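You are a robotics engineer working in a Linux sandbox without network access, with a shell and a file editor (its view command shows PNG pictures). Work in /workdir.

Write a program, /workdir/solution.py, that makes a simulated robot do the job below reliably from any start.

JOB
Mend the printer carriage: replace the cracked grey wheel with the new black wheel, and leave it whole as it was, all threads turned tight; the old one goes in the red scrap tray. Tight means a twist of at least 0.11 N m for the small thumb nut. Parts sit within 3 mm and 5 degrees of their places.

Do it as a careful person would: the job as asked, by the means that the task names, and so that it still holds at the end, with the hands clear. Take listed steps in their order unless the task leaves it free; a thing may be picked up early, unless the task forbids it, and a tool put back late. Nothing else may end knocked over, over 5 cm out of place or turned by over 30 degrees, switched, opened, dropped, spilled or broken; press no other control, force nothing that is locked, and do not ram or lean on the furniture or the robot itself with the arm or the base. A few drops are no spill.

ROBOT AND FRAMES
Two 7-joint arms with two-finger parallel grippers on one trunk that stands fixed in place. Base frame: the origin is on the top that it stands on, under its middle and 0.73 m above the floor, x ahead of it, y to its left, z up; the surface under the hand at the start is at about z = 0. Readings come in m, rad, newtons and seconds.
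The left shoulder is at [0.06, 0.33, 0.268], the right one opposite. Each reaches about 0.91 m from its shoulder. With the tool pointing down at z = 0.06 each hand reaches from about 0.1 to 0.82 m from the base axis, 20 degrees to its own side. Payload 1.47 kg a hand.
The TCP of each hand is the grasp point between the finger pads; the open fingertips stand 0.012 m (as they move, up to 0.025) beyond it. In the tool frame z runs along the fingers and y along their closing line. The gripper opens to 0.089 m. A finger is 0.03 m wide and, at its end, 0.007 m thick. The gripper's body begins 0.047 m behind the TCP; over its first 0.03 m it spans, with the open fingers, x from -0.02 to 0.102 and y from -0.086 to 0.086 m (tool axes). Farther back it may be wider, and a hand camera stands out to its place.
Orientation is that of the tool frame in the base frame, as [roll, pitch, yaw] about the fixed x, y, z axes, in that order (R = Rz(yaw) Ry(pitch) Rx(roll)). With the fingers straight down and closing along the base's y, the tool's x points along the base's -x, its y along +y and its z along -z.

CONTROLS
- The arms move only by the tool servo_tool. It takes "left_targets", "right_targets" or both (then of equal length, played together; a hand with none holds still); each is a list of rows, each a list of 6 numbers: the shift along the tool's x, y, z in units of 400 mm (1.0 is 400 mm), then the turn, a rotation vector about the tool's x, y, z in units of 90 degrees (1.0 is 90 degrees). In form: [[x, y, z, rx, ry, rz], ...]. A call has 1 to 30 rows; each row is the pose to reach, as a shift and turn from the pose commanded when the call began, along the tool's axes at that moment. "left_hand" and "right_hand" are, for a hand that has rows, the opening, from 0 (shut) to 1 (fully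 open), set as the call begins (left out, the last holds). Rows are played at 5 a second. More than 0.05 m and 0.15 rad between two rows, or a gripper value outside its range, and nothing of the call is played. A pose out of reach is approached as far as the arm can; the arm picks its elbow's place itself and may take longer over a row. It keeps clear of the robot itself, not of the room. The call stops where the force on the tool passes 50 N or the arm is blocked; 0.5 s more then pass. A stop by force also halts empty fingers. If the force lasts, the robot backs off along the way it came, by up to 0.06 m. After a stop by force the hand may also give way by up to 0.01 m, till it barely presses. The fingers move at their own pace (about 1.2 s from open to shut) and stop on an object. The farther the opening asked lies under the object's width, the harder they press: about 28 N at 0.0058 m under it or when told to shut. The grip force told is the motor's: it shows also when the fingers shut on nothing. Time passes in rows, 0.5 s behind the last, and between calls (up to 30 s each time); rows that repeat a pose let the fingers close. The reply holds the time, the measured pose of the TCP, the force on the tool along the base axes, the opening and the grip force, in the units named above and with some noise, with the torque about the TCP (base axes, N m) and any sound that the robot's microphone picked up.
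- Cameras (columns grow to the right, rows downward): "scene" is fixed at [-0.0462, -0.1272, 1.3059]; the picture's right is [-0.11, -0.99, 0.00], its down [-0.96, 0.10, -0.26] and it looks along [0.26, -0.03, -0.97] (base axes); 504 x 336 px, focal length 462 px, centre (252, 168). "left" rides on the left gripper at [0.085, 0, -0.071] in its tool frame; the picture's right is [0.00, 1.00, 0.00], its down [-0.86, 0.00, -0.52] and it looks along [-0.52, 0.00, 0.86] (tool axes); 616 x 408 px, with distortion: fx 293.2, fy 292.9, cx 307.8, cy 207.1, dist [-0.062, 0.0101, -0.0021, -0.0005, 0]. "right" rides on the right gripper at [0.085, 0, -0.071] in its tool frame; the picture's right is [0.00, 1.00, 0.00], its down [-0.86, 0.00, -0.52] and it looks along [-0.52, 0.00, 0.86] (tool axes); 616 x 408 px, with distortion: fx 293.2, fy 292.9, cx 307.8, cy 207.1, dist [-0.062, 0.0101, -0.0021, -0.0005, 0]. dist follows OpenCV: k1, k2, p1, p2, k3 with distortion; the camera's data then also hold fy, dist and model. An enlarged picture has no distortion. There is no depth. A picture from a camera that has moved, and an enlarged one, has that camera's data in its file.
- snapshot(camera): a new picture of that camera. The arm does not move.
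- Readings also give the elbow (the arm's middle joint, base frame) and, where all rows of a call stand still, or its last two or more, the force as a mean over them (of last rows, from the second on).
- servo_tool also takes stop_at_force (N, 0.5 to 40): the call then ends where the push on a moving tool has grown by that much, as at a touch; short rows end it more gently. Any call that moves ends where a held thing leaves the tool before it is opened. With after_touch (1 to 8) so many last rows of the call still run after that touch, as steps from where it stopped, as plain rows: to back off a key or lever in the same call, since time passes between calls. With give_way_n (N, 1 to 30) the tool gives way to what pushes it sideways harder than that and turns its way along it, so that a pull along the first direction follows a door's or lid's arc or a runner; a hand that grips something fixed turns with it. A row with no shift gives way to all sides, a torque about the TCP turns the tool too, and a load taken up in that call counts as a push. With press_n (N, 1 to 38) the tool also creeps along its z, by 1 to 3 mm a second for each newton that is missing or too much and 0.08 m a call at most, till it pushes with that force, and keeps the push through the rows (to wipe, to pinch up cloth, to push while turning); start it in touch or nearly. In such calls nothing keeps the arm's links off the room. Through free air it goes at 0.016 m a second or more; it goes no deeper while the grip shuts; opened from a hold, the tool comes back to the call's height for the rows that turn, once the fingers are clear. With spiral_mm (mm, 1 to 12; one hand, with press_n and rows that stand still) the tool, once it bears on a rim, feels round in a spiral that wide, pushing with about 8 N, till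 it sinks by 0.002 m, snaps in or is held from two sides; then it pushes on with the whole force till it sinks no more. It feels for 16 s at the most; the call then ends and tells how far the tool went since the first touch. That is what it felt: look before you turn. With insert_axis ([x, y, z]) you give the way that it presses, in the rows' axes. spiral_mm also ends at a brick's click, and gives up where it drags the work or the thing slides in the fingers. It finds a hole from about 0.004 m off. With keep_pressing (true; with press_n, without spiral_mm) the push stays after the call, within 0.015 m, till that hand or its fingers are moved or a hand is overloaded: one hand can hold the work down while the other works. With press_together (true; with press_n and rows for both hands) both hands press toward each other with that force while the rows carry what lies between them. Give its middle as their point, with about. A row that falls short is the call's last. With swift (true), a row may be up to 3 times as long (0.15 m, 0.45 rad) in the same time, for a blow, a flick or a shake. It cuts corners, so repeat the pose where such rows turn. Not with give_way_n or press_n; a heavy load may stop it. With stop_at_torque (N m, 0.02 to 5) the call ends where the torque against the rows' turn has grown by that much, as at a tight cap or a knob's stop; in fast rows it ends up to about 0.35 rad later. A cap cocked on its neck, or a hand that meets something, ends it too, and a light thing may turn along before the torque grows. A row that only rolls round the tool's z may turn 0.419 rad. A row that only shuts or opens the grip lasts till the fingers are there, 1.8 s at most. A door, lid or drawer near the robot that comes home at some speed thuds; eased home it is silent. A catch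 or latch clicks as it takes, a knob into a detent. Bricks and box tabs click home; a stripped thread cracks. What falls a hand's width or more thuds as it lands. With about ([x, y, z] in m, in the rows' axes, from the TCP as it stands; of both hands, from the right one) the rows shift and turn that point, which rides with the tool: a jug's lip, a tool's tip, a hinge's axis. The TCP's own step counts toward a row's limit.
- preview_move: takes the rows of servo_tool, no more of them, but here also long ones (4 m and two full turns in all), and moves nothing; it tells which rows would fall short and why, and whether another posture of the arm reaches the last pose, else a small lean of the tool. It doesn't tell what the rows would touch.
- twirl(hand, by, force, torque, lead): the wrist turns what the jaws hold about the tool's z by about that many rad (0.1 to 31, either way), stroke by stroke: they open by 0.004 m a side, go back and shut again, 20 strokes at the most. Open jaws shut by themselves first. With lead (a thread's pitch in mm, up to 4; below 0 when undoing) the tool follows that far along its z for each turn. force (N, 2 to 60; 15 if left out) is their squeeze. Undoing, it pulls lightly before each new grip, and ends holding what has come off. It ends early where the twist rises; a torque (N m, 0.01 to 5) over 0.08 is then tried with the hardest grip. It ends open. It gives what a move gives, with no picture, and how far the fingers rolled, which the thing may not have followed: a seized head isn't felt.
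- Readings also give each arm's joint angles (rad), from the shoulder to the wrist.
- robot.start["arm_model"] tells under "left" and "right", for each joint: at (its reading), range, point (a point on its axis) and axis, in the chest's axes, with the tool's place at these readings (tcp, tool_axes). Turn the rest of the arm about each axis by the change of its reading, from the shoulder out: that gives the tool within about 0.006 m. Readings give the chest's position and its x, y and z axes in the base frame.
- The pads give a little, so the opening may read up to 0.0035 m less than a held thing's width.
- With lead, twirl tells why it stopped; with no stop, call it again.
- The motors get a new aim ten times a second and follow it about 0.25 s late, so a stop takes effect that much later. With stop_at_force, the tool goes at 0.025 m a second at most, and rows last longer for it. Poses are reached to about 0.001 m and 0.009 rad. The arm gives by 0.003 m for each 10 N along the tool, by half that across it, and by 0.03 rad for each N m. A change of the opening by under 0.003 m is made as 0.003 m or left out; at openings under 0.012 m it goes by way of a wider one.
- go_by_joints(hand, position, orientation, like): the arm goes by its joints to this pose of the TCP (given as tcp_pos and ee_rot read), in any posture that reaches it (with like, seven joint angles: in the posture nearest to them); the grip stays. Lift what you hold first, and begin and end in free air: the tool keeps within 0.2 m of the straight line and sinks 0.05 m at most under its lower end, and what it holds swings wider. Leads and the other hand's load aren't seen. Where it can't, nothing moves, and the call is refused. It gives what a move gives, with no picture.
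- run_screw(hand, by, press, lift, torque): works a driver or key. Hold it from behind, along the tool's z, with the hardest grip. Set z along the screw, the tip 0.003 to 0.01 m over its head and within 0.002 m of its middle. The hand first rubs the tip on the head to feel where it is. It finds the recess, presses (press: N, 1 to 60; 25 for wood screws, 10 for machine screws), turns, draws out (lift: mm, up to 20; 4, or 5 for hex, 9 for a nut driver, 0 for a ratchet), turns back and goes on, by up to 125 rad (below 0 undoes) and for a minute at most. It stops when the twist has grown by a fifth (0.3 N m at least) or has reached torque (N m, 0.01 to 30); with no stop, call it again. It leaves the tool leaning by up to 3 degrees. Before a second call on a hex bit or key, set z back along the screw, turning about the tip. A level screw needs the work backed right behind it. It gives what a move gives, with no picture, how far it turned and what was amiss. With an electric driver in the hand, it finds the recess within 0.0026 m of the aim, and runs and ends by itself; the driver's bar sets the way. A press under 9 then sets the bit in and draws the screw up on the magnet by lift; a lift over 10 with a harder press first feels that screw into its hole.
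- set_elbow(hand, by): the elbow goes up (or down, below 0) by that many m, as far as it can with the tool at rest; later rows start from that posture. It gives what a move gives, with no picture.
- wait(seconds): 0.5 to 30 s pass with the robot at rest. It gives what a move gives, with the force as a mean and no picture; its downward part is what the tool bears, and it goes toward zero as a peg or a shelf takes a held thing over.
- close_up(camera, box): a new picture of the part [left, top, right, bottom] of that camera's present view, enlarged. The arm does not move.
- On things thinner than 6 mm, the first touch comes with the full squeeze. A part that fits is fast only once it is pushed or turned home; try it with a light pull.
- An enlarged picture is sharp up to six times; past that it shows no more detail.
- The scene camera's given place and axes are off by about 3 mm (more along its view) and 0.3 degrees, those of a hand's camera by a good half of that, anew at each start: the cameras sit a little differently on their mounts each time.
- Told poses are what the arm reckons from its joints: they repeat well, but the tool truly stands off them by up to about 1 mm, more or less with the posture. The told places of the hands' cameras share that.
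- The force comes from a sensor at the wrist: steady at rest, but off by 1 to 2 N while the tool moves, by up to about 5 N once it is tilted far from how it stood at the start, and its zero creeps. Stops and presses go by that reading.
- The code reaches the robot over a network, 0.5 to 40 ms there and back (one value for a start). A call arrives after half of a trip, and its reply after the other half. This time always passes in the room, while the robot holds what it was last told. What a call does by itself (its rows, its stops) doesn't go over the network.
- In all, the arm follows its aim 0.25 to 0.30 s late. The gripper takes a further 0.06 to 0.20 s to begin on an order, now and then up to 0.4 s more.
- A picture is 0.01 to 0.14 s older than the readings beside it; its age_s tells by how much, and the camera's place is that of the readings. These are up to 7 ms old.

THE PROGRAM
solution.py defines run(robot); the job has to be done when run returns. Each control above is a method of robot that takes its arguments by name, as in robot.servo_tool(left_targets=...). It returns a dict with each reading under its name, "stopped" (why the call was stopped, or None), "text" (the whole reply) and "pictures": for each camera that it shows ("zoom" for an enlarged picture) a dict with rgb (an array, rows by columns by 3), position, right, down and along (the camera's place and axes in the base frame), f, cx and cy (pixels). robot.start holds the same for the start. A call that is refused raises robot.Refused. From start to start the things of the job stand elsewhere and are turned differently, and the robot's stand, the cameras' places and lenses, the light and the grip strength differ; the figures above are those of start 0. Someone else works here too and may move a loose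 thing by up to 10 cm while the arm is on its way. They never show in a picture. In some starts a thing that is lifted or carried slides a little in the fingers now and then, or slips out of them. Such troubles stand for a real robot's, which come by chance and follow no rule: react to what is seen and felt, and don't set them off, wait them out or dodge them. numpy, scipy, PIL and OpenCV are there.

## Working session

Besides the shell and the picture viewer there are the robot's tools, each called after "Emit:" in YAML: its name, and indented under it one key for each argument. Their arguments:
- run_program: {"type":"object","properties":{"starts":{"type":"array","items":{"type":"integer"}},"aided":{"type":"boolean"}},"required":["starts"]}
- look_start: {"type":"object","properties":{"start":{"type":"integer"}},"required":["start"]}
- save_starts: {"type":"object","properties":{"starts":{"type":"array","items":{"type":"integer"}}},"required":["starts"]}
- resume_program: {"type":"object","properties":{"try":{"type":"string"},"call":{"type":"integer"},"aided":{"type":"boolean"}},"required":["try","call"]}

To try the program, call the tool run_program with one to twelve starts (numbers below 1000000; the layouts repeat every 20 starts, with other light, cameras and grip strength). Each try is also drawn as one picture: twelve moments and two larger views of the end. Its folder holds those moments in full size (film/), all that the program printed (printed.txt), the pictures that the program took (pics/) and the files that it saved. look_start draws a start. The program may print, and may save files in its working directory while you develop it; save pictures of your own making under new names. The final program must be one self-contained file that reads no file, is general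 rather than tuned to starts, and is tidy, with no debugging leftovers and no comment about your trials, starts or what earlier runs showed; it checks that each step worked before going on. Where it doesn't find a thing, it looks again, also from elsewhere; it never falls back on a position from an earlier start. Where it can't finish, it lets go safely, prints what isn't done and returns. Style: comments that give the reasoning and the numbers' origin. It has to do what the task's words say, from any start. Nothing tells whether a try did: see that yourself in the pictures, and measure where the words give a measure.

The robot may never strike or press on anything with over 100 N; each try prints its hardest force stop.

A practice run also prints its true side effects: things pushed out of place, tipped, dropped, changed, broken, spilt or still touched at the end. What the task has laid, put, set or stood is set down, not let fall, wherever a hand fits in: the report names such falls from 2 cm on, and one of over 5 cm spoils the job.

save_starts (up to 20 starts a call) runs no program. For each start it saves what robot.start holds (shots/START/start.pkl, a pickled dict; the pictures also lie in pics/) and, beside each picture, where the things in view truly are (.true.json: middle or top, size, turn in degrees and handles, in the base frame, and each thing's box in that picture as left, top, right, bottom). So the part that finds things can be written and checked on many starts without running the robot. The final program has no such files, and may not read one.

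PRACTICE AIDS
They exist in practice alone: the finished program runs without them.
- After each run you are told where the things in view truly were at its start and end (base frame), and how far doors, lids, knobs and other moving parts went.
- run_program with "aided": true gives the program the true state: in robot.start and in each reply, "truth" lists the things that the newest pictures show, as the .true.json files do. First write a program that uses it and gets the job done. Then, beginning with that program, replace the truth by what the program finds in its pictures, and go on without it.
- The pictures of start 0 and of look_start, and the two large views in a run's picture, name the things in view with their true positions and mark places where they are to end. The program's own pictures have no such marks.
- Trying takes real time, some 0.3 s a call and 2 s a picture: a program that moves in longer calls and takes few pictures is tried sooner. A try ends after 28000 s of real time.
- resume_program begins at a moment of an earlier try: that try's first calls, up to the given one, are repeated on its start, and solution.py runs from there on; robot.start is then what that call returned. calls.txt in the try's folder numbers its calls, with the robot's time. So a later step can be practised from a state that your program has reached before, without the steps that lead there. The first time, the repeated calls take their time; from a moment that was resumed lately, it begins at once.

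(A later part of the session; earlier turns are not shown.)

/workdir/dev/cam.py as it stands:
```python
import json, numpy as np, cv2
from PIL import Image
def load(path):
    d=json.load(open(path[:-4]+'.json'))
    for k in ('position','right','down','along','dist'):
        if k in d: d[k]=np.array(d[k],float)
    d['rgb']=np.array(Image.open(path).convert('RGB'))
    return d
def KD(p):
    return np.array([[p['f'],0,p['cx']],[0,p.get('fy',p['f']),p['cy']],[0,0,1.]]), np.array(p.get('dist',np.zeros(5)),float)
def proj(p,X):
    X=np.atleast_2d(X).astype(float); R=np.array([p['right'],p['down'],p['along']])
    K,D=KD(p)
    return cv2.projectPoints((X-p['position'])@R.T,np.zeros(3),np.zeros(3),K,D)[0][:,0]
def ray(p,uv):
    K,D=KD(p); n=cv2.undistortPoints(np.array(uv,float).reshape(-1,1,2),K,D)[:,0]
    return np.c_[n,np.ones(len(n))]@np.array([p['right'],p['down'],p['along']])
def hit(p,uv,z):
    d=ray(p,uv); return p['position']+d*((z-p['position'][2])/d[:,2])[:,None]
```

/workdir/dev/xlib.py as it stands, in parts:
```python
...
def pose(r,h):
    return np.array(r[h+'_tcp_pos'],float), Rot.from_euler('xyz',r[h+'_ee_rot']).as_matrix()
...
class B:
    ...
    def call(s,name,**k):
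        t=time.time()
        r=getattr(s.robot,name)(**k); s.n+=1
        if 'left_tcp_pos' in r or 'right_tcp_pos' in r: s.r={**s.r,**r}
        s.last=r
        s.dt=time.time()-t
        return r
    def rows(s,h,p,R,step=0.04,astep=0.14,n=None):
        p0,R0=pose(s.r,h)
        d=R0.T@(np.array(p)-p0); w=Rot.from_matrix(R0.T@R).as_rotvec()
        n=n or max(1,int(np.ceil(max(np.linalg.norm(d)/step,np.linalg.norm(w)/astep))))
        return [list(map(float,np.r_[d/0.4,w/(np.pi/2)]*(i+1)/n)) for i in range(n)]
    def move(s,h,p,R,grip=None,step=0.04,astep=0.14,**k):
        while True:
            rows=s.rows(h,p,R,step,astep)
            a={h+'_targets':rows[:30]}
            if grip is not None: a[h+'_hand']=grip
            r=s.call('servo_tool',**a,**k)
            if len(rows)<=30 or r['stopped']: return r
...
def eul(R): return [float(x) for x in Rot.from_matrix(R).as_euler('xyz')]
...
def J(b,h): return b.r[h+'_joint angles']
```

View /tmp/m.png

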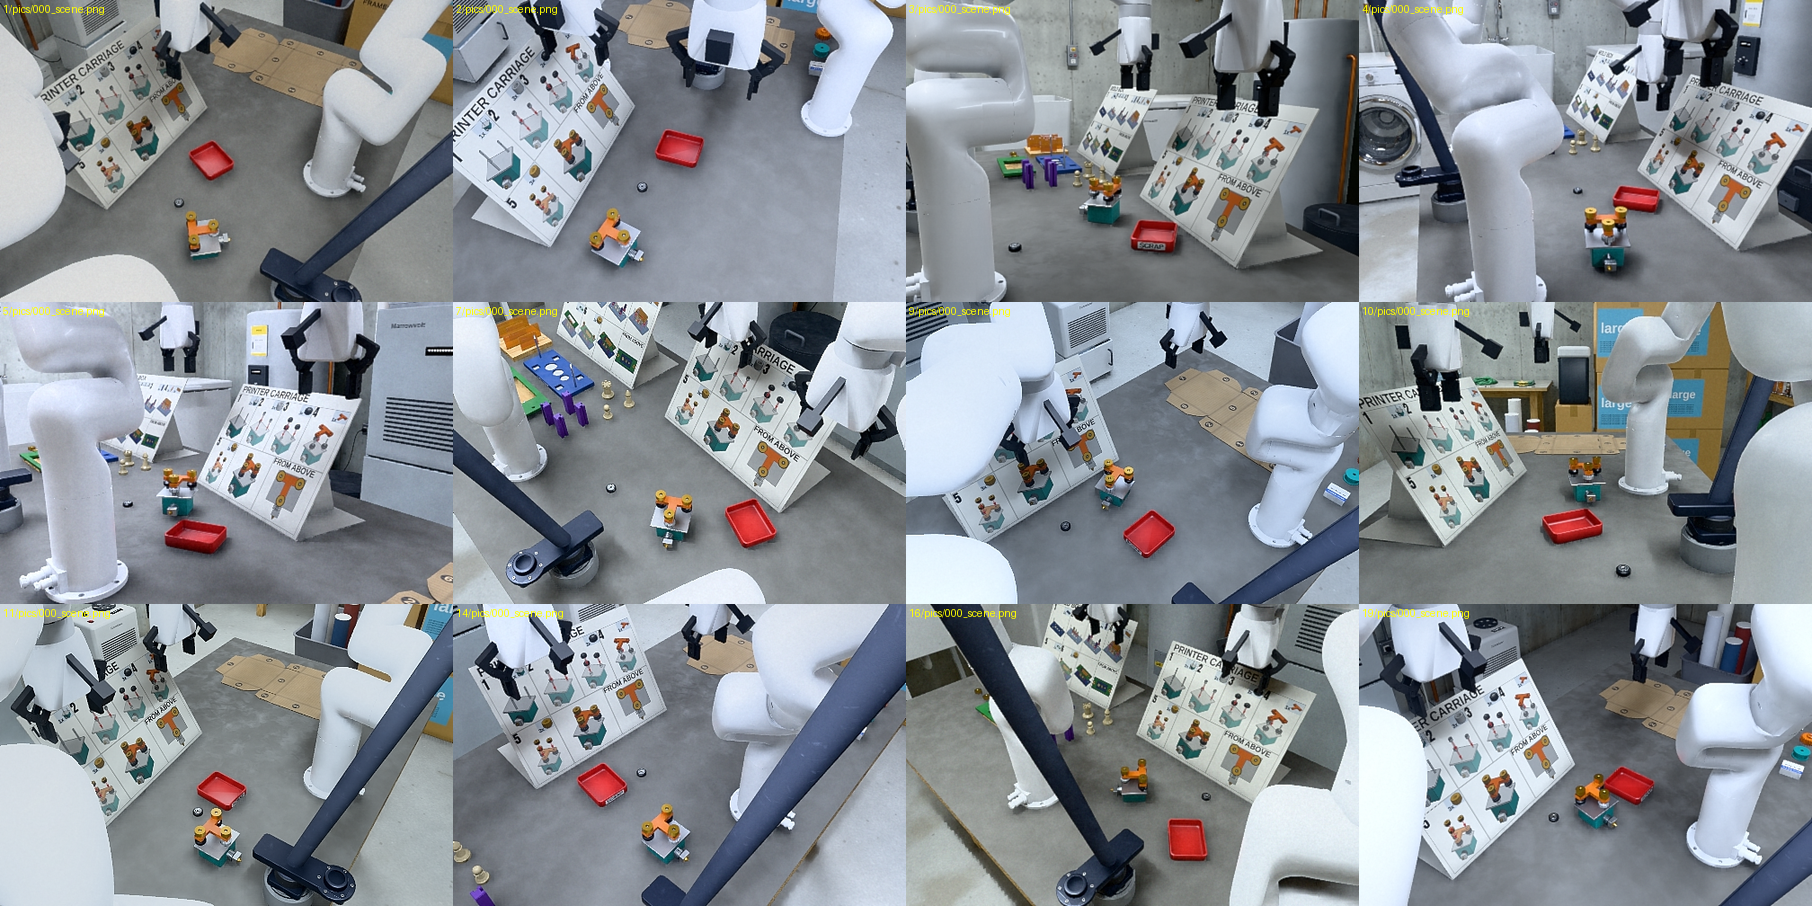

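```bash
cd /workdir; cat > dev/ov.py <<'EOF'
import sys,pickle; sys.path.insert(0,'dev')
from cam import *; from kin0 import Arm
def caps(im,p,a,b,r,col,sc):
    for t in np.linspace(0,1,8):
        X=np.array(a)*(1-t)+np.array(b)*t; d=(X-p['position'])@p['along']
        if d<0.08: continue
        u=proj(p,X)[0]*sc
        if np.abs(u).max()<5000: cv2.circle(im,tuple(int(x) for x in u),int(r*p['f']/d*sc),col,1)
out=[]
for i in (4,7,10,16,3,11):
    p=load(f'shots/{i}/pics/000_scene.png'); s=pickle.load(open(f'shots/{i}/start.pkl','rb')); sc=1.3
    im=cv2.resize(p['rgb'],None,fx=sc,fy=sc)
    caps(im,p,(0.02,0,0.11),(-0.10,0,0.6),0.02,(255,255,0),sc)
    for h in ('left','right'):
        A=Arm(s,h); t,R,P,ax=A.fk(s[h+'_joint angles'])
        caps(im,p,P[0]*[1,1,0],P[0],0.05,(255,0,0),sc)
        caps(im,p,P[0],P[2],0.05,(0,255,0),sc)
    out.append(im)
Image.fromarray(np.vstack([np.hstack(out[:3]),np.hstack(out[3:])])).save('/tmp/m.png')
EOF
python dev/ov.py
```

```text
(no output)
```

View /tmp/m.png

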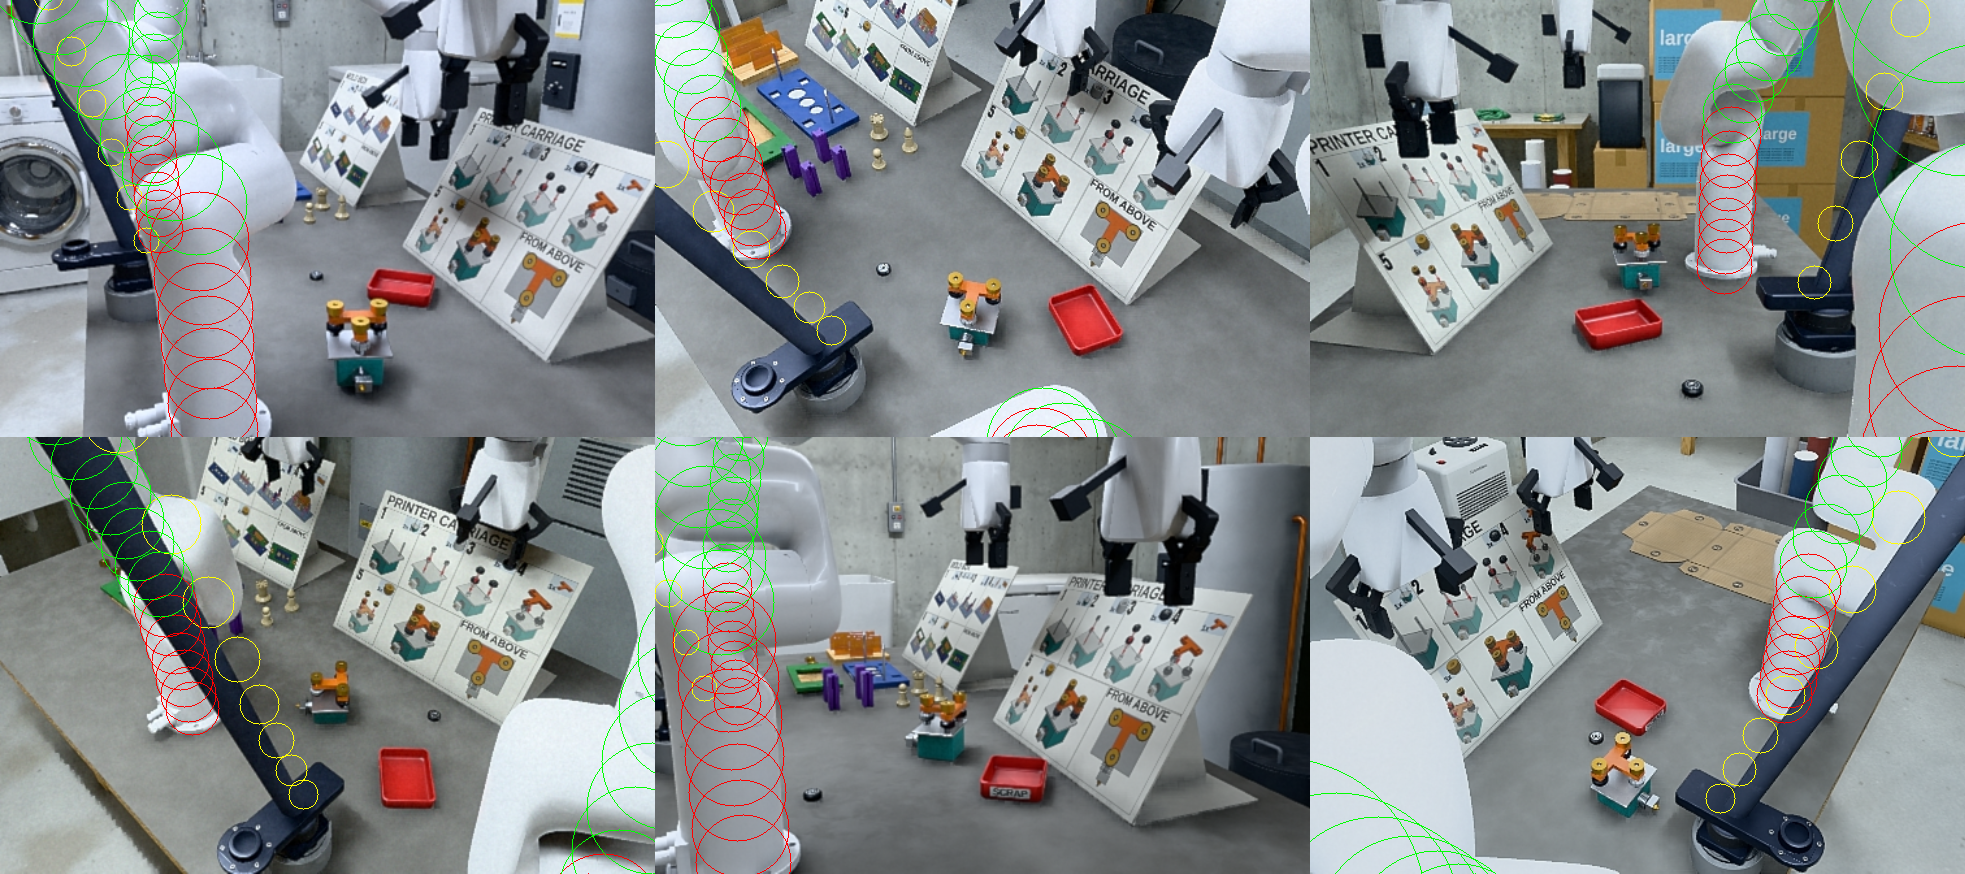

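```bash
mkdir -p /workdir/src; cd /workdir; cat > src/a_head.py <<'EOF'
import itertools

import cv2
import numpy as np
from scipy import ndimage
from scipy.optimize import least_squares
from scipy.spatial.transform import Rotation

EOF
cat > src/b_geom.py <<'EOF'

# ----------------------------------------------------------------------------
# Geometry and cameras
# ----------------------------------------------------------------------------

UP = np.array([0.0, 0.0, 1.0])


def wrap(angle):
    return (angle + np.pi) % (2 * np.pi) - np.pi


def rot_z(angle):
    c, s = np.cos(angle), np.sin(angle)
    return np.array([[c, -s, 0.0], [s, c, 0.0], [0.0, 0.0, 1.0]])


def rot(vector):
    return Rotation.from_rotvec(vector).as_matrix()


def tool_frame(yaw, tilt=0.0):
    """Fingers down, camera side toward `yaw`; a tilt over 0 leans the fingers toward the camera side."""
    return rot_z(yaw) @ np.diag([1.0, -1.0, -1.0]) @ rot([0.0, tilt, 0.0])


def yaw_of(frame):
    return np.arctan2(frame[1, 0], frame[0, 0])


def at(xy, z):
    return np.array([xy[0], xy[1], z], float)


class View:
    """A picture with the camera that took it."""

    def __init__(self, picture):
        self.rgb = np.asarray(picture["rgb"])
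        self.height, self.width = self.rgb.shape[:2]
        self.origin = np.array(picture["position"], float)
        self.axes = np.array([picture["right"], picture["down"], picture["along"]], float)
        self.focal = np.array([picture["f"], picture.get("fy", picture["f"])], float)
        self.centre = np.array([picture["cx"], picture["cy"]], float)
        self.dist = np.array(picture.get("dist", np.zeros(5)), float)

    def project(self, points):
        """Pixels of points in the base frame; far outside the picture for those that the lens can't see."""
        local = (np.asarray(points, float) - self.origin) @ self.axes.T
        depth = np.maximum(local[..., 2], 1e-4)
        x, y = local[..., 0] / depth, local[..., 1] / depth
        k1, k2, p1, p2, k3 = self.dist
        r2 = np.minimum(x * x + y * y, 3.0)  # the lens model holds only inside the picture
        gain = 1 + r2 * (k1 + r2 * (k2 + r2 * k3))
        u = x * gain + 2 * p1 * x * y + p2 * (r2 + 2 * x * x)
        v = y * gain + p1 * (r2 + 2 * y * y) + 2 * p2 * x * y
        pixels = np.stack([u, v], -1) * self.focal + self.centre
        return np.where((r2 < 3.0)[..., None], pixels, -1e4)

    def rays(self, pixels):
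        matrix = np.array([[self.focal[0], 0, self.centre[0]], [0, self.focal[1], self.centre[1]], [0, 0, 1.0]])
        flat = cv2.undistortPoints(np.array(pixels, float).reshape(-1, 1, 2), matrix, self.dist)[:, 0]
        rays = np.c_[flat, np.ones(len(flat))] @ self.axes
        return rays / np.linalg.norm(rays, axis=1)[:, None]

    def inside(self, pixels, margin=1):
        return ((pixels[..., 0] >= margin) & (pixels[..., 0] <= self.width - 1 - margin)
                & (pixels[..., 1] >= margin) & (pixels[..., 1] <= self.height - 1 - margin))


class Kinematics:
    """One arm, from robot.start["arm_model"]."""

    def __init__(self, start, name):
        model, chest = start["arm_model"][name], np.array(start["chest position"])
        self.zero = np.array(model["at"])
        self.limits = np.array(model["range"])
        self.points = np.array(model["point"]) + chest
        self.axes = np.array(model["axis"]) / np.linalg.norm(model["axis"], axis=1)[:, None]
        self.tcp = np.array(model["tcp"]) + chest
        self.frame = np.array(model["tool_axes"]).T
        self.foot = self.points[0, :2]
        self.sense = np.sign(self.axes[0, 2])  # the left arm's joints 1, 3, 5 and 7 count the other way round

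    def forward(self, joints):
        """TCP, tool frame, and a point and the axis of each joint."""
        turns = rot(self.axes * (np.asarray(joints) - self.zero)[:, None])
        frame, shift, points, axes = np.eye(3), np.zeros(3), [], []
        for turn, point, axis in zip(turns, self.points, self.axes):
            points.append(frame @ point + shift)
            axes.append(frame @ axis)
            shift = shift + frame @ (point - turn @ point)
            frame = frame @ turn
        return frame @ self.tcp + shift, frame @ self.frame, np.array(points), np.array(axes)

    def upright(self, position):
        """A first guess with the elbow up and the arm's plane through the position."""
        reach = position[:2] - self.foot
        return np.array([self.sense * np.arctan2(reach[1], reach[0]), -0.1, 0.0, 2.0, 0.0, 1.3, 0.0])

    def inverse(self, position, frame, seed=None):
        """Joints near the seed that reach the pose, or None. Joint 7 only rolls the tool, so it is set last."""
        joints = np.array(self.upright(position) if seed is None else seed, float)
        low, high = self.limits.T + [[0.06], [-0.06]]
        for _ in range(40):
            tcp, now, points, axes = self.forward(joints)
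            lever = 0.3  # m that weigh as much as 1 rad
            error = np.r_[position - tcp, lever * np.cross(now[:, 2], frame[:, 2])]
            if np.abs(error).max() < 2e-4 and now[:, 2] @ frame[:, 2] > 0:
                roll = np.arctan2(np.cross(now[:, 0], frame[:, 0]) @ axes[6], now[:, 0] @ frame[:, 0])
                joints[6] = wrap(joints[6] + roll)
                return joints
            across = axes - np.outer(axes @ now[:, 2], now[:, 2])
            jacobian = np.vstack([np.cross(axes, tcp - points).T, lever * across.T])[:, :6]
            step = jacobian.T @ np.linalg.solve(jacobian @ jacobian.T + 1e-4 * np.eye(6), error)
            joints[:6] = np.clip(joints[:6] + step / max(1.0, np.abs(step).max() / 0.4), low[:6], high[:6])
        return None
EOF
cat > dev/e20.py <<'EOF'
def run(robot):
    import time
    t0=time.time()
    b=B(robot); K={h:Kinematics(robot.start,h) for h in ('left','right')}
    T=robot.start['truth']
    def both(tg):
        n=max(len(b.rows(h,*tg[h])) for h in tg)
        return b.call('servo_tool',**{h+'_targets':b.rows(h,*tg[h],n=n) for h in tg})
    both({h:(at(pose(b.r,h)[0],0.36),pose(b.r,h)[1]) for h in K})
    def goj(h,p,R,seed=None):
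        q=K[h].inverse(p,R,seed)
        r=b.call('go_by_joints',hand=h,position=list(map(float,p)),orientation=eul(R),like=list(map(float,q)))
        print('goj',h,np.round(q,2),r[h+'_joint angles'],r['clock'],r['stopped'])
    RL,RR=tool_frame(np.pi/2),tool_frame(-np.pi/2)
    order=['left','right'] if pose(b.r,'left')[0][1]>0.3 else ['right','left']
    if pose(b.r,'right')[0][1]>-0.1: order=['right','left']
    for h in order:
        goj(h,np.array([0.33,0.04 if h=='left' else -0.36,0.36]),RL if h=='left' else RR)
    for k in range(6):
        if k: both({'left':(np.array([0.33,0.04+0.064*k,0.36]),RL),'right':(np.array([0.33,-0.36+0.064*k,0.36]),RR)})
        for h in K: b.call('snapshot',camera=h)
    print(J(b,'left'),J(b,'right'),b.r['clock'],time.time()-t0)
    head=[t for t in T if t['name']=='print head'][0]
    wheel=[t for t in T if t['name']=='black wheel' and t['centre'][2]<0.02][0]
    c=np.array(head['centre']); h='right'
    if c[1]>0.05:
        h='left'; b.move('right',[0.33,-0.36,0.36],RR)
    def zoom(X,r):
        v=View(b.call('snapshot',camera=h)['pictures'][h]); u=v.project(X); d=np.linalg.norm(X-v.origin); s=r/d*293
        box=[u[0]-1.5*s,u[1]-s,u[0]+1.5*s,u[1]+s]
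        box=[int(np.clip(x,0,m)) for x,m in zip(box,(616,408,616,408))]
        b.call('close_up',camera=h,box=box)
    rad=np.arctan2(*(c[:2]-K[h].foot)[::-1])
    goj(h,at(c,0.30),tool_frame(rad-2.3))
    b.move(h,at(c,0.16),tool_frame(rad-2.3))
    for k in range(4):
        if k: roll(b,h,-1.53,4)
        zoom(at(c,0.08),0.045)
    roll(b,h,2.3,6)
    b.move(h,at(c,0.19),tool_frame(rad)); w=np.array(wheel['centre'])
    rad=np.arctan2(*(w[:2]-K[h].foot)[::-1])
    b.move(h,at(w,0.19),tool_frame(rad+(1.5 if w[0]>0.3 else 0)))
    zoom(w,0.03)
    print(b.r['clock'],time.time()-t0)
EOF
cat src/a_head.py src/b_geom.py dev/xlib.py dev/e20.py > solution.py; python - <<'EOF'
import pickle,time
exec(open('/workdir/solution.py').read())
s=pickle.load(open('/workdir/shots/0/start.pkl','rb'))
for h in ('left','right'):
    K=Kinematics(s,h); t=time.time()
    for y in (-0.36,0.04,0.36):
        print(h,y,K.inverse(np.array([0.33,y,0.36]),tool_frame(np.pi/2*(1 if h=='left' else -1))))
    print(time.time()-t)
EOF
```

```text
left -0.36 None
left 0.04 [ 8.21273750e-01 -2.73176643e-01 -1.00081711e-05  1.94525458e+00
  8.71146085e-06  1.46943639e+00  2.39215720e+00]
left 0.36 [-1.10679175e-01 -6.91658680e-01 -1.28265653e-05  2.25594161e+00
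  3.17460997e-05  1.57726429e+00  1.46019305e+00]
0.025338411331176758
right -0.36 [-1.10575892e-01 -6.91481869e-01  2.22855605e-04  2.25593160e+00
  1.05186513e-04  1.57713149e+00  1.46043312e+00]
right 0.04 [ 9.40712708e-01 -6.47053483e-02  1.13053760e-04  1.73535743e+00
  4.00784958e-05  1.47091119e+00  2.51165231e+00]
right 0.36 None
0.019713163375854492
```

Emit:
run_program:
  starts: [0,1,2,3]
  aided: true

```text
start 0: the program ran to its end; ended at 27 s after 38 calls; force stops 0; side effects: none; picture: runs/013_start0/film.png
truly, at the start (base frame, m): print head middle [0.306, -0.086, 0.044], turned -32.0 degrees; black wheel middle [0.097, 0.053, 0.005], turned -124.0 degrees; black wheel middle [0.3, -0.044, 0.059], turned -32.0 degrees; black wheel middle [0.347, -0.073, 0.059], turned -32.0 degrees; back plate middle [0.312, -0.077, 0.07], turned -32.0 degrees; small thumb nut middle [0.3, -0.095, 0.084], turned -32.0 degrees; small thumb nut middle [0.3, -0.044, 0.084], turned -32.0 degrees; small thumb nut middle [0.347, -0.073, 0.084], turned -32.0 degrees; cracked grey wheel middle [0.3, -0.095, 0.059], turned -32.0 degrees; red scrap tray top [0.302, -0.234, 0.004], turned 37.0 degrees; leaflet middle [0.562, -0.246, 0.133], turned -100.0 degrees; brown flat box left lid wing middle [0.506, -0.598, 0.002], turned to 0.0 degrees (shut 90.0, open 0.0); brown flat box left back ear middle [0.395, -0.588, 0.002], turned to 0.0 degrees (shut 90.0, open 0.0); resin pawn middle [0.37, 0.27, 0.022], turned 180.0 degrees; resin bishop middle [0.445, 0.27, 0.028], turned 180.0 degrees; corner post middle [0.305, 0.295, 0.035], turned -90.0 degrees
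truly, at the end (base frame, m): print head middle [0.306, -0.086, 0.044], turned -32.0 degrees; spacer middle [0.3, -0.095, 0.05], turned -32.0 degrees; black wheel middle [0.097, 0.053, 0.005], turned -124.0 degrees; spacer middle [0.3, -0.044, 0.05], turned -32.0 degrees; black wheel middle [0.3, -0.044, 0.059], turned -32.0 degrees; black wheel middle [0.347, -0.073, 0.059], turned -32.0 degrees; back plate middle [0.312, -0.077, 0.07], turned -32.0 degrees; small thumb nut middle [0.3, -0.095, 0.084], turned -32.0 degrees; small thumb nut middle [0.3, -0.044, 0.084], turned -32.0 degrees; small thumb nut middle [0.347, -0.073, 0.084], turned -32.0 degrees; cracked grey wheel middle [0.3, -0.095, 0.059], turned -32.0 degrees; red scrap tray top [0.302, -0.234, 0.004], turned 37.0 degrees; corner post middle [0.24, 0.295, 0.035], turned -90.0 degrees; corner post middle [0.305, 0.36, 0.035], turned 0.0 degrees; corner post middle [0.305, 0.295, 0.035], turned -90.0 degrees; corner post middle [0.24, 0.36, 0.035], turned 90.0 degrees
truly, parts that move: brown flat box left lid wing turns from 90 (shut) to 0 (open) degrees: 0 at the start, 0 to 0 on the way, 0 at the end; brown flat box left back ear turns from 90 (shut) to 0 (open) degrees: 0 at the start, 0 to 0 on the way, 0 at the end; brown flat box left side turns from 90 (shut) to 0 (open) degrees: 0 at the start, 0 to 0 on the way, 0 at the end
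goj right [-0.11 -0.69  0.    2.26  0.    1.58  1.46] [-0.131, -0.689, 0.01, 2.255, 0.01, 1.578, 1.449] 3.2 None
goj left [ 0.82 -0.27 -0.    1.95  0.    1.47  2.39] [0.81, -0.274, 0.012, 1.946, -0.002, 1.468, 2.389] 9.3 None
[0.593, -0.794, -0.424, 2.241, -0.298, 1.646, 1.834] [-0.044, -0.382, 0.693, 1.943, 0.241, 1.497, 2.168] 14.4 14.987037420272827
goj right [ 0.78 -0.45  0.    2.27  0.    1.33  2.3 ] [0.764, -0.454, 0.016, 2.269, 0.007, 1.323, 2.299] 16.1 None
26.8 27.44596529006958

start 1: the program ran to its end; ended at 34 s after 38 calls; force stops 0; side effects: none; picture: runs/013_start1/film.png
truly, at the start (base frame, m): print head middle [0.21, -0.011, 0.044], turned -49.0 degrees; black wheel middle [0.333, -0.068, 0.005], turned 130.0 degrees; black wheel middle [0.216, 0.032, 0.059], turned -49.0 degrees; black wheel middle [0.253, -0.011, 0.059], turned -49.0 degrees; back plate middle [0.218, -0.004, 0.07], turned -49.0 degrees; small thumb nut middle [0.202, -0.018, 0.084], turned -49.0 degrees; small thumb nut middle [0.216, 0.032, 0.084], turned -49.0 degrees; small thumb nut middle [0.253, -0.011, 0.084], turned -49.0 degrees; cracked grey wheel middle [0.202, -0.018, 0.059], turned -49.0 degrees; red scrap tray top [0.336, -0.215, 0.004], turned 67.0 degrees; resin bishop middle [0.445, 0.27, 0.028], turned -180.0 degrees; resin pawn middle [0.37, 0.27, 0.022], turned -180.0 degrees; resin rook middle [0.425, 0.345, 0.025], turned -180.0 degrees; leaflet middle [0.56, -0.177, 0.133], turned -91.0 degrees; red scrap tray middle [0.336, -0.215, 0.012], turned 67.0 degrees
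truly, at the end (base frame, m): print head middle [0.21, -0.011, 0.044], turned -49.0 degrees; black wheel middle [0.333, -0.068, 0.005], turned 130.0 degrees; black wheel middle [0.216, 0.032, 0.059], turned -49.0 degrees; black wheel middle [0.253, -0.011, 0.059], turned -49.0 degrees; back plate middle [0.218, -0.004, 0.07], turned -49.0 degrees; small thumb nut middle [0.202, -0.018, 0.084], turned -49.0 degrees; small thumb nut middle [0.216, 0.032, 0.084], turned -49.0 degrees; small thumb nut middle [0.253, -0.011, 0.084], turned -49.0 degrees; cracked grey wheel middle [0.202, -0.018, 0.059], turned -49.0 degrees; red scrap tray top [0.336, -0.215, 0.004], turned 67.0 degrees; red scrap tray middle [0.336, -0.215, 0.012], turned 67.0 degrees; leaflet middle [0.56, -0.177, 0.133], turned -91.0 degrees; corner post middle [0.305, 0.36, 0.035], turned 0.0 degrees; corner post middle [0.305, 0.295, 0.035], turned -90.0 degrees; corner post middle [0.24, 0.36, 0.035], turned 90.0 degrees; corner post middle [0.24, 0.295, 0.035], turned -90.0 degrees
truly, parts that move: brown flat box left side turns from 90 (shut) to 0 (open) degrees: 0 at the start, 0 to 0 on the way, 0 at the end; brown flat box left back ear turns from 90 (shut) to 0 (open) degrees: 0 at the start, 0 to 0 on the way, 0 at the end
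goj right [-0.11 -0.69  0.    2.26  0.    1.58  1.46] [-0.136, -0.691, 0.014, 2.255, 0.012, 1.578, 1.443] 6.3 None
goj left [ 0.82 -0.27 -0.    1.95 -0.    1.47  2.39] [0.764, -0.274, 0.049, 1.946, 0.012, 1.468, 2.384] 12.7 None
[0.599, -0.789, -0.424, 2.239, -0.297, 1.642, 1.831] [-0.044, -0.386, 0.689, 1.943, 0.248, 1.499, 2.159] 19.8 18.535228967666626
goj right [ 1.13 -0.43  0.    2.25  0.    1.32  2.3 ] [1.077, -0.428, 0.045, 2.246, 0.017, 1.325, 2.281] 22.7 None
33.7 32.123027086257935

start 2: the program ran to its end; ended at 31 s after 38 calls; force stops 0; side effects: none; picture: runs/013_start2/film.png
truly, at the start (base frame, m): print head middle [0.552, -0.031, 0.044], turned 169.0 degrees; black wheel middle [0.396, -0.046, 0.005], turned 87.0 degrees; black wheel middle [0.573, -0.068, 0.059], turned 169.0 degrees; black wheel middle [0.518, -0.057, 0.059], turned 169.0 degrees; back plate middle [0.55, -0.042, 0.07], turned 169.0 degrees; small thumb nut middle [0.554, -0.02, 0.084], turned 169.0 degrees; small thumb nut middle [0.573, -0.068, 0.084], turned 169.0 degrees; small thumb nut middle [0.518, -0.057, 0.084], turned 169.0 degrees; cracked grey wheel middle [0.554, -0.02, 0.059], turned 169.0 degrees; red scrap tray top [0.272, 0.004, 0.004], turned -1.0 degrees; leaflet middle [0.369, -0.258, 0.133], turned 176.0 degrees; red scrap tray middle [0.272, 0.004, 0.012], turned -1.0 degrees
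truly, at the end (base frame, m): print head middle [0.552, -0.031, 0.044], turned 169.0 degrees; spacer middle [0.554, -0.02, 0.05], turned 169.0 degrees; black wheel middle [0.396, -0.046, 0.005], turned 87.0 degrees; black wheel middle [0.573, -0.068, 0.059], turned 169.0 degrees; black wheel middle [0.518, -0.057, 0.059], turned 169.0 degrees; back plate middle [0.55, -0.042, 0.07], turned 169.0 degrees; small thumb nut middle [0.554, -0.02, 0.084], turned 169.0 degrees; small thumb nut middle [0.573, -0.068, 0.084], turned 169.0 degrees; small thumb nut middle [0.518, -0.057, 0.084], turned 169.0 degrees; cracked grey wheel middle [0.554, -0.02, 0.059], turned 169.0 degrees; red scrap tray top [0.272, 0.004, 0.004], turned -1.0 degrees; red scrap tray middle [0.272, 0.004, 0.012], turned -1.0 degrees; leaflet middle [0.369, -0.258, 0.133], turned 176.0 degrees; resin pawn middle [0.77, -0.07, 0.022], turned 90.0 degrees; resin bishop middle [0.77, -0.145, 0.028], turned 90.0 degrees; corner post middle [0.795, -0.005, 0.035], turned 180.0 degrees
goj right [-0.11 -0.69  0.    2.26  0.    1.58  1.46] [-0.134, -0.693, 0.014, 2.258, 0.01, 1.574, 1.449] 5.9 None
goj left [ 0.82 -0.27  0.    1.95  0.    1.47  2.39] [0.791, -0.271, 0.03, 1.943, 0.003, 1.471, 2.388] 12.0 None
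[0.593, -0.796, -0.421, 2.239, -0.3, 1.649, 1.838] [-0.047, -0.379, 0.695, 1.937, 0.243, 1.503, 2.164] 17.8 17.053903818130493
goj right [ 0.55  0.35  0.    1.39 -0.    1.41  2.3 ] [0.541, 0.353, 0.007, 1.379, -0.003, 1.414, 2.302] 19.4 None
30.6 30.123955011367798

start 3: the program ran to its end; ended at 27 s after 38 calls; force stops 0; side effects: none; picture: runs/013_start3/film.png
truly, at the start (base frame, m): print head middle [0.346, -0.1, 0.044], turned -128.0 degrees; black wheel middle [0.152, -0.199, 0.005], turned -86.0 degrees; black wheel middle [0.389, -0.098, 0.059], turned -128.0 degrees; black wheel middle [0.354, -0.142, 0.059], turned -128.0 degrees; back plate middle [0.355, -0.107, 0.07], turned -128.0 degrees; small thumb nut middle [0.338, -0.093, 0.084], turned -128.0 degrees; small thumb nut middle [0.389, -0.098, 0.084], turned -128.0 degrees; small thumb nut middle [0.354, -0.142, 0.084], turned -128.0 degrees; cracked grey wheel middle [0.338, -0.093, 0.059], turned -128.0 degrees; red scrap tray top [0.408, -0.26, 0.004], turned -33.0 degrees; leaflet middle [0.582, -0.208, 0.133], turned -91.0 degrees; red scrap tray middle [0.408, -0.26, 0.012], turned -33.0 degrees; resin bishop middle [0.445, 0.17, 0.028], turned 180.0 degrees; resin pawn middle [0.37, 0.17, 0.022], turned 180.0 degrees; corner post middle [0.305, 0.195, 0.035], turned -90.0 degrees; brown flat box left back ear middle [0.395, -0.688, 0.002], turned to 0.0 degrees (shut 90.0, open 0.0)
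truly, at the end (base frame, m): print head middle [0.346, -0.1, 0.044], turned -128.0 degrees; black wheel middle [0.152, -0.199, 0.005], turned -86.0 degrees; black wheel middle [0.389, -0.098, 0.059], turned -128.0 degrees; black wheel middle [0.354, -0.142, 0.059], turned -128.0 degrees; back plate middle [0.355, -0.107, 0.07], turned -128.0 degrees; small thumb nut middle [0.338, -0.093, 0.084], turned -128.0 degrees; small thumb nut middle [0.389, -0.098, 0.084], turned -128.0 degrees; small thumb nut middle [0.354, -0.142, 0.084], turned -128.0 degrees; cracked grey wheel middle [0.338, -0.093, 0.059], turned -128.0 degrees; red scrap tray top [0.408, -0.26, 0.004], turned -33.0 degrees; red scrap tray middle [0.408, -0.26, 0.012], turned -33.0 degrees; corner post middle [0.305, 0.26, 0.035], turned 0.0 degrees; corner post middle [0.24, 0.26, 0.035], turned 90.0 degrees; mold base middle [0.37, 0.43, 0.049], turned -90.0 degrees; top frame middle [0.23, 0.43, 0.016], turned -90.0 degrees; corner post middle [0.305, 0.195, 0.035], turned -90.0 degrees
truly, parts that move: brown flat box left back ear turns from 90 (shut) to 0 (open) degrees: 0 at the start, 0 to 0 on the way, 0 at the end
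goj right [-0.11 -0.69  0.    2.26  0.    1.58  1.46] [-0.131, -0.689, 0.016, 2.255, 0.007, 1.578, 1.449] 3.4 None
goj left [ 0.82 -0.27  0.    1.94 -0.    1.47  2.39] [0.794, -0.272, 0.024, 1.946, 0.003, 1.468, 2.389] 9.5 None
[0.593, -0.799, -0.422, 2.243, -0.298, 1.646, 1.84] [-0.045, -0.386, 0.693, 1.944, 0.244, 1.496, 2.168] 15.0 15.004940271377563
goj right [ 0.68 -0.38  0.    2.21  0.    1.31  2.3 ] [0.632, -0.379, 0.04, 2.21, 0.012, 1.312, 2.288] 16.7 None
27.3 28.02246618270874
```

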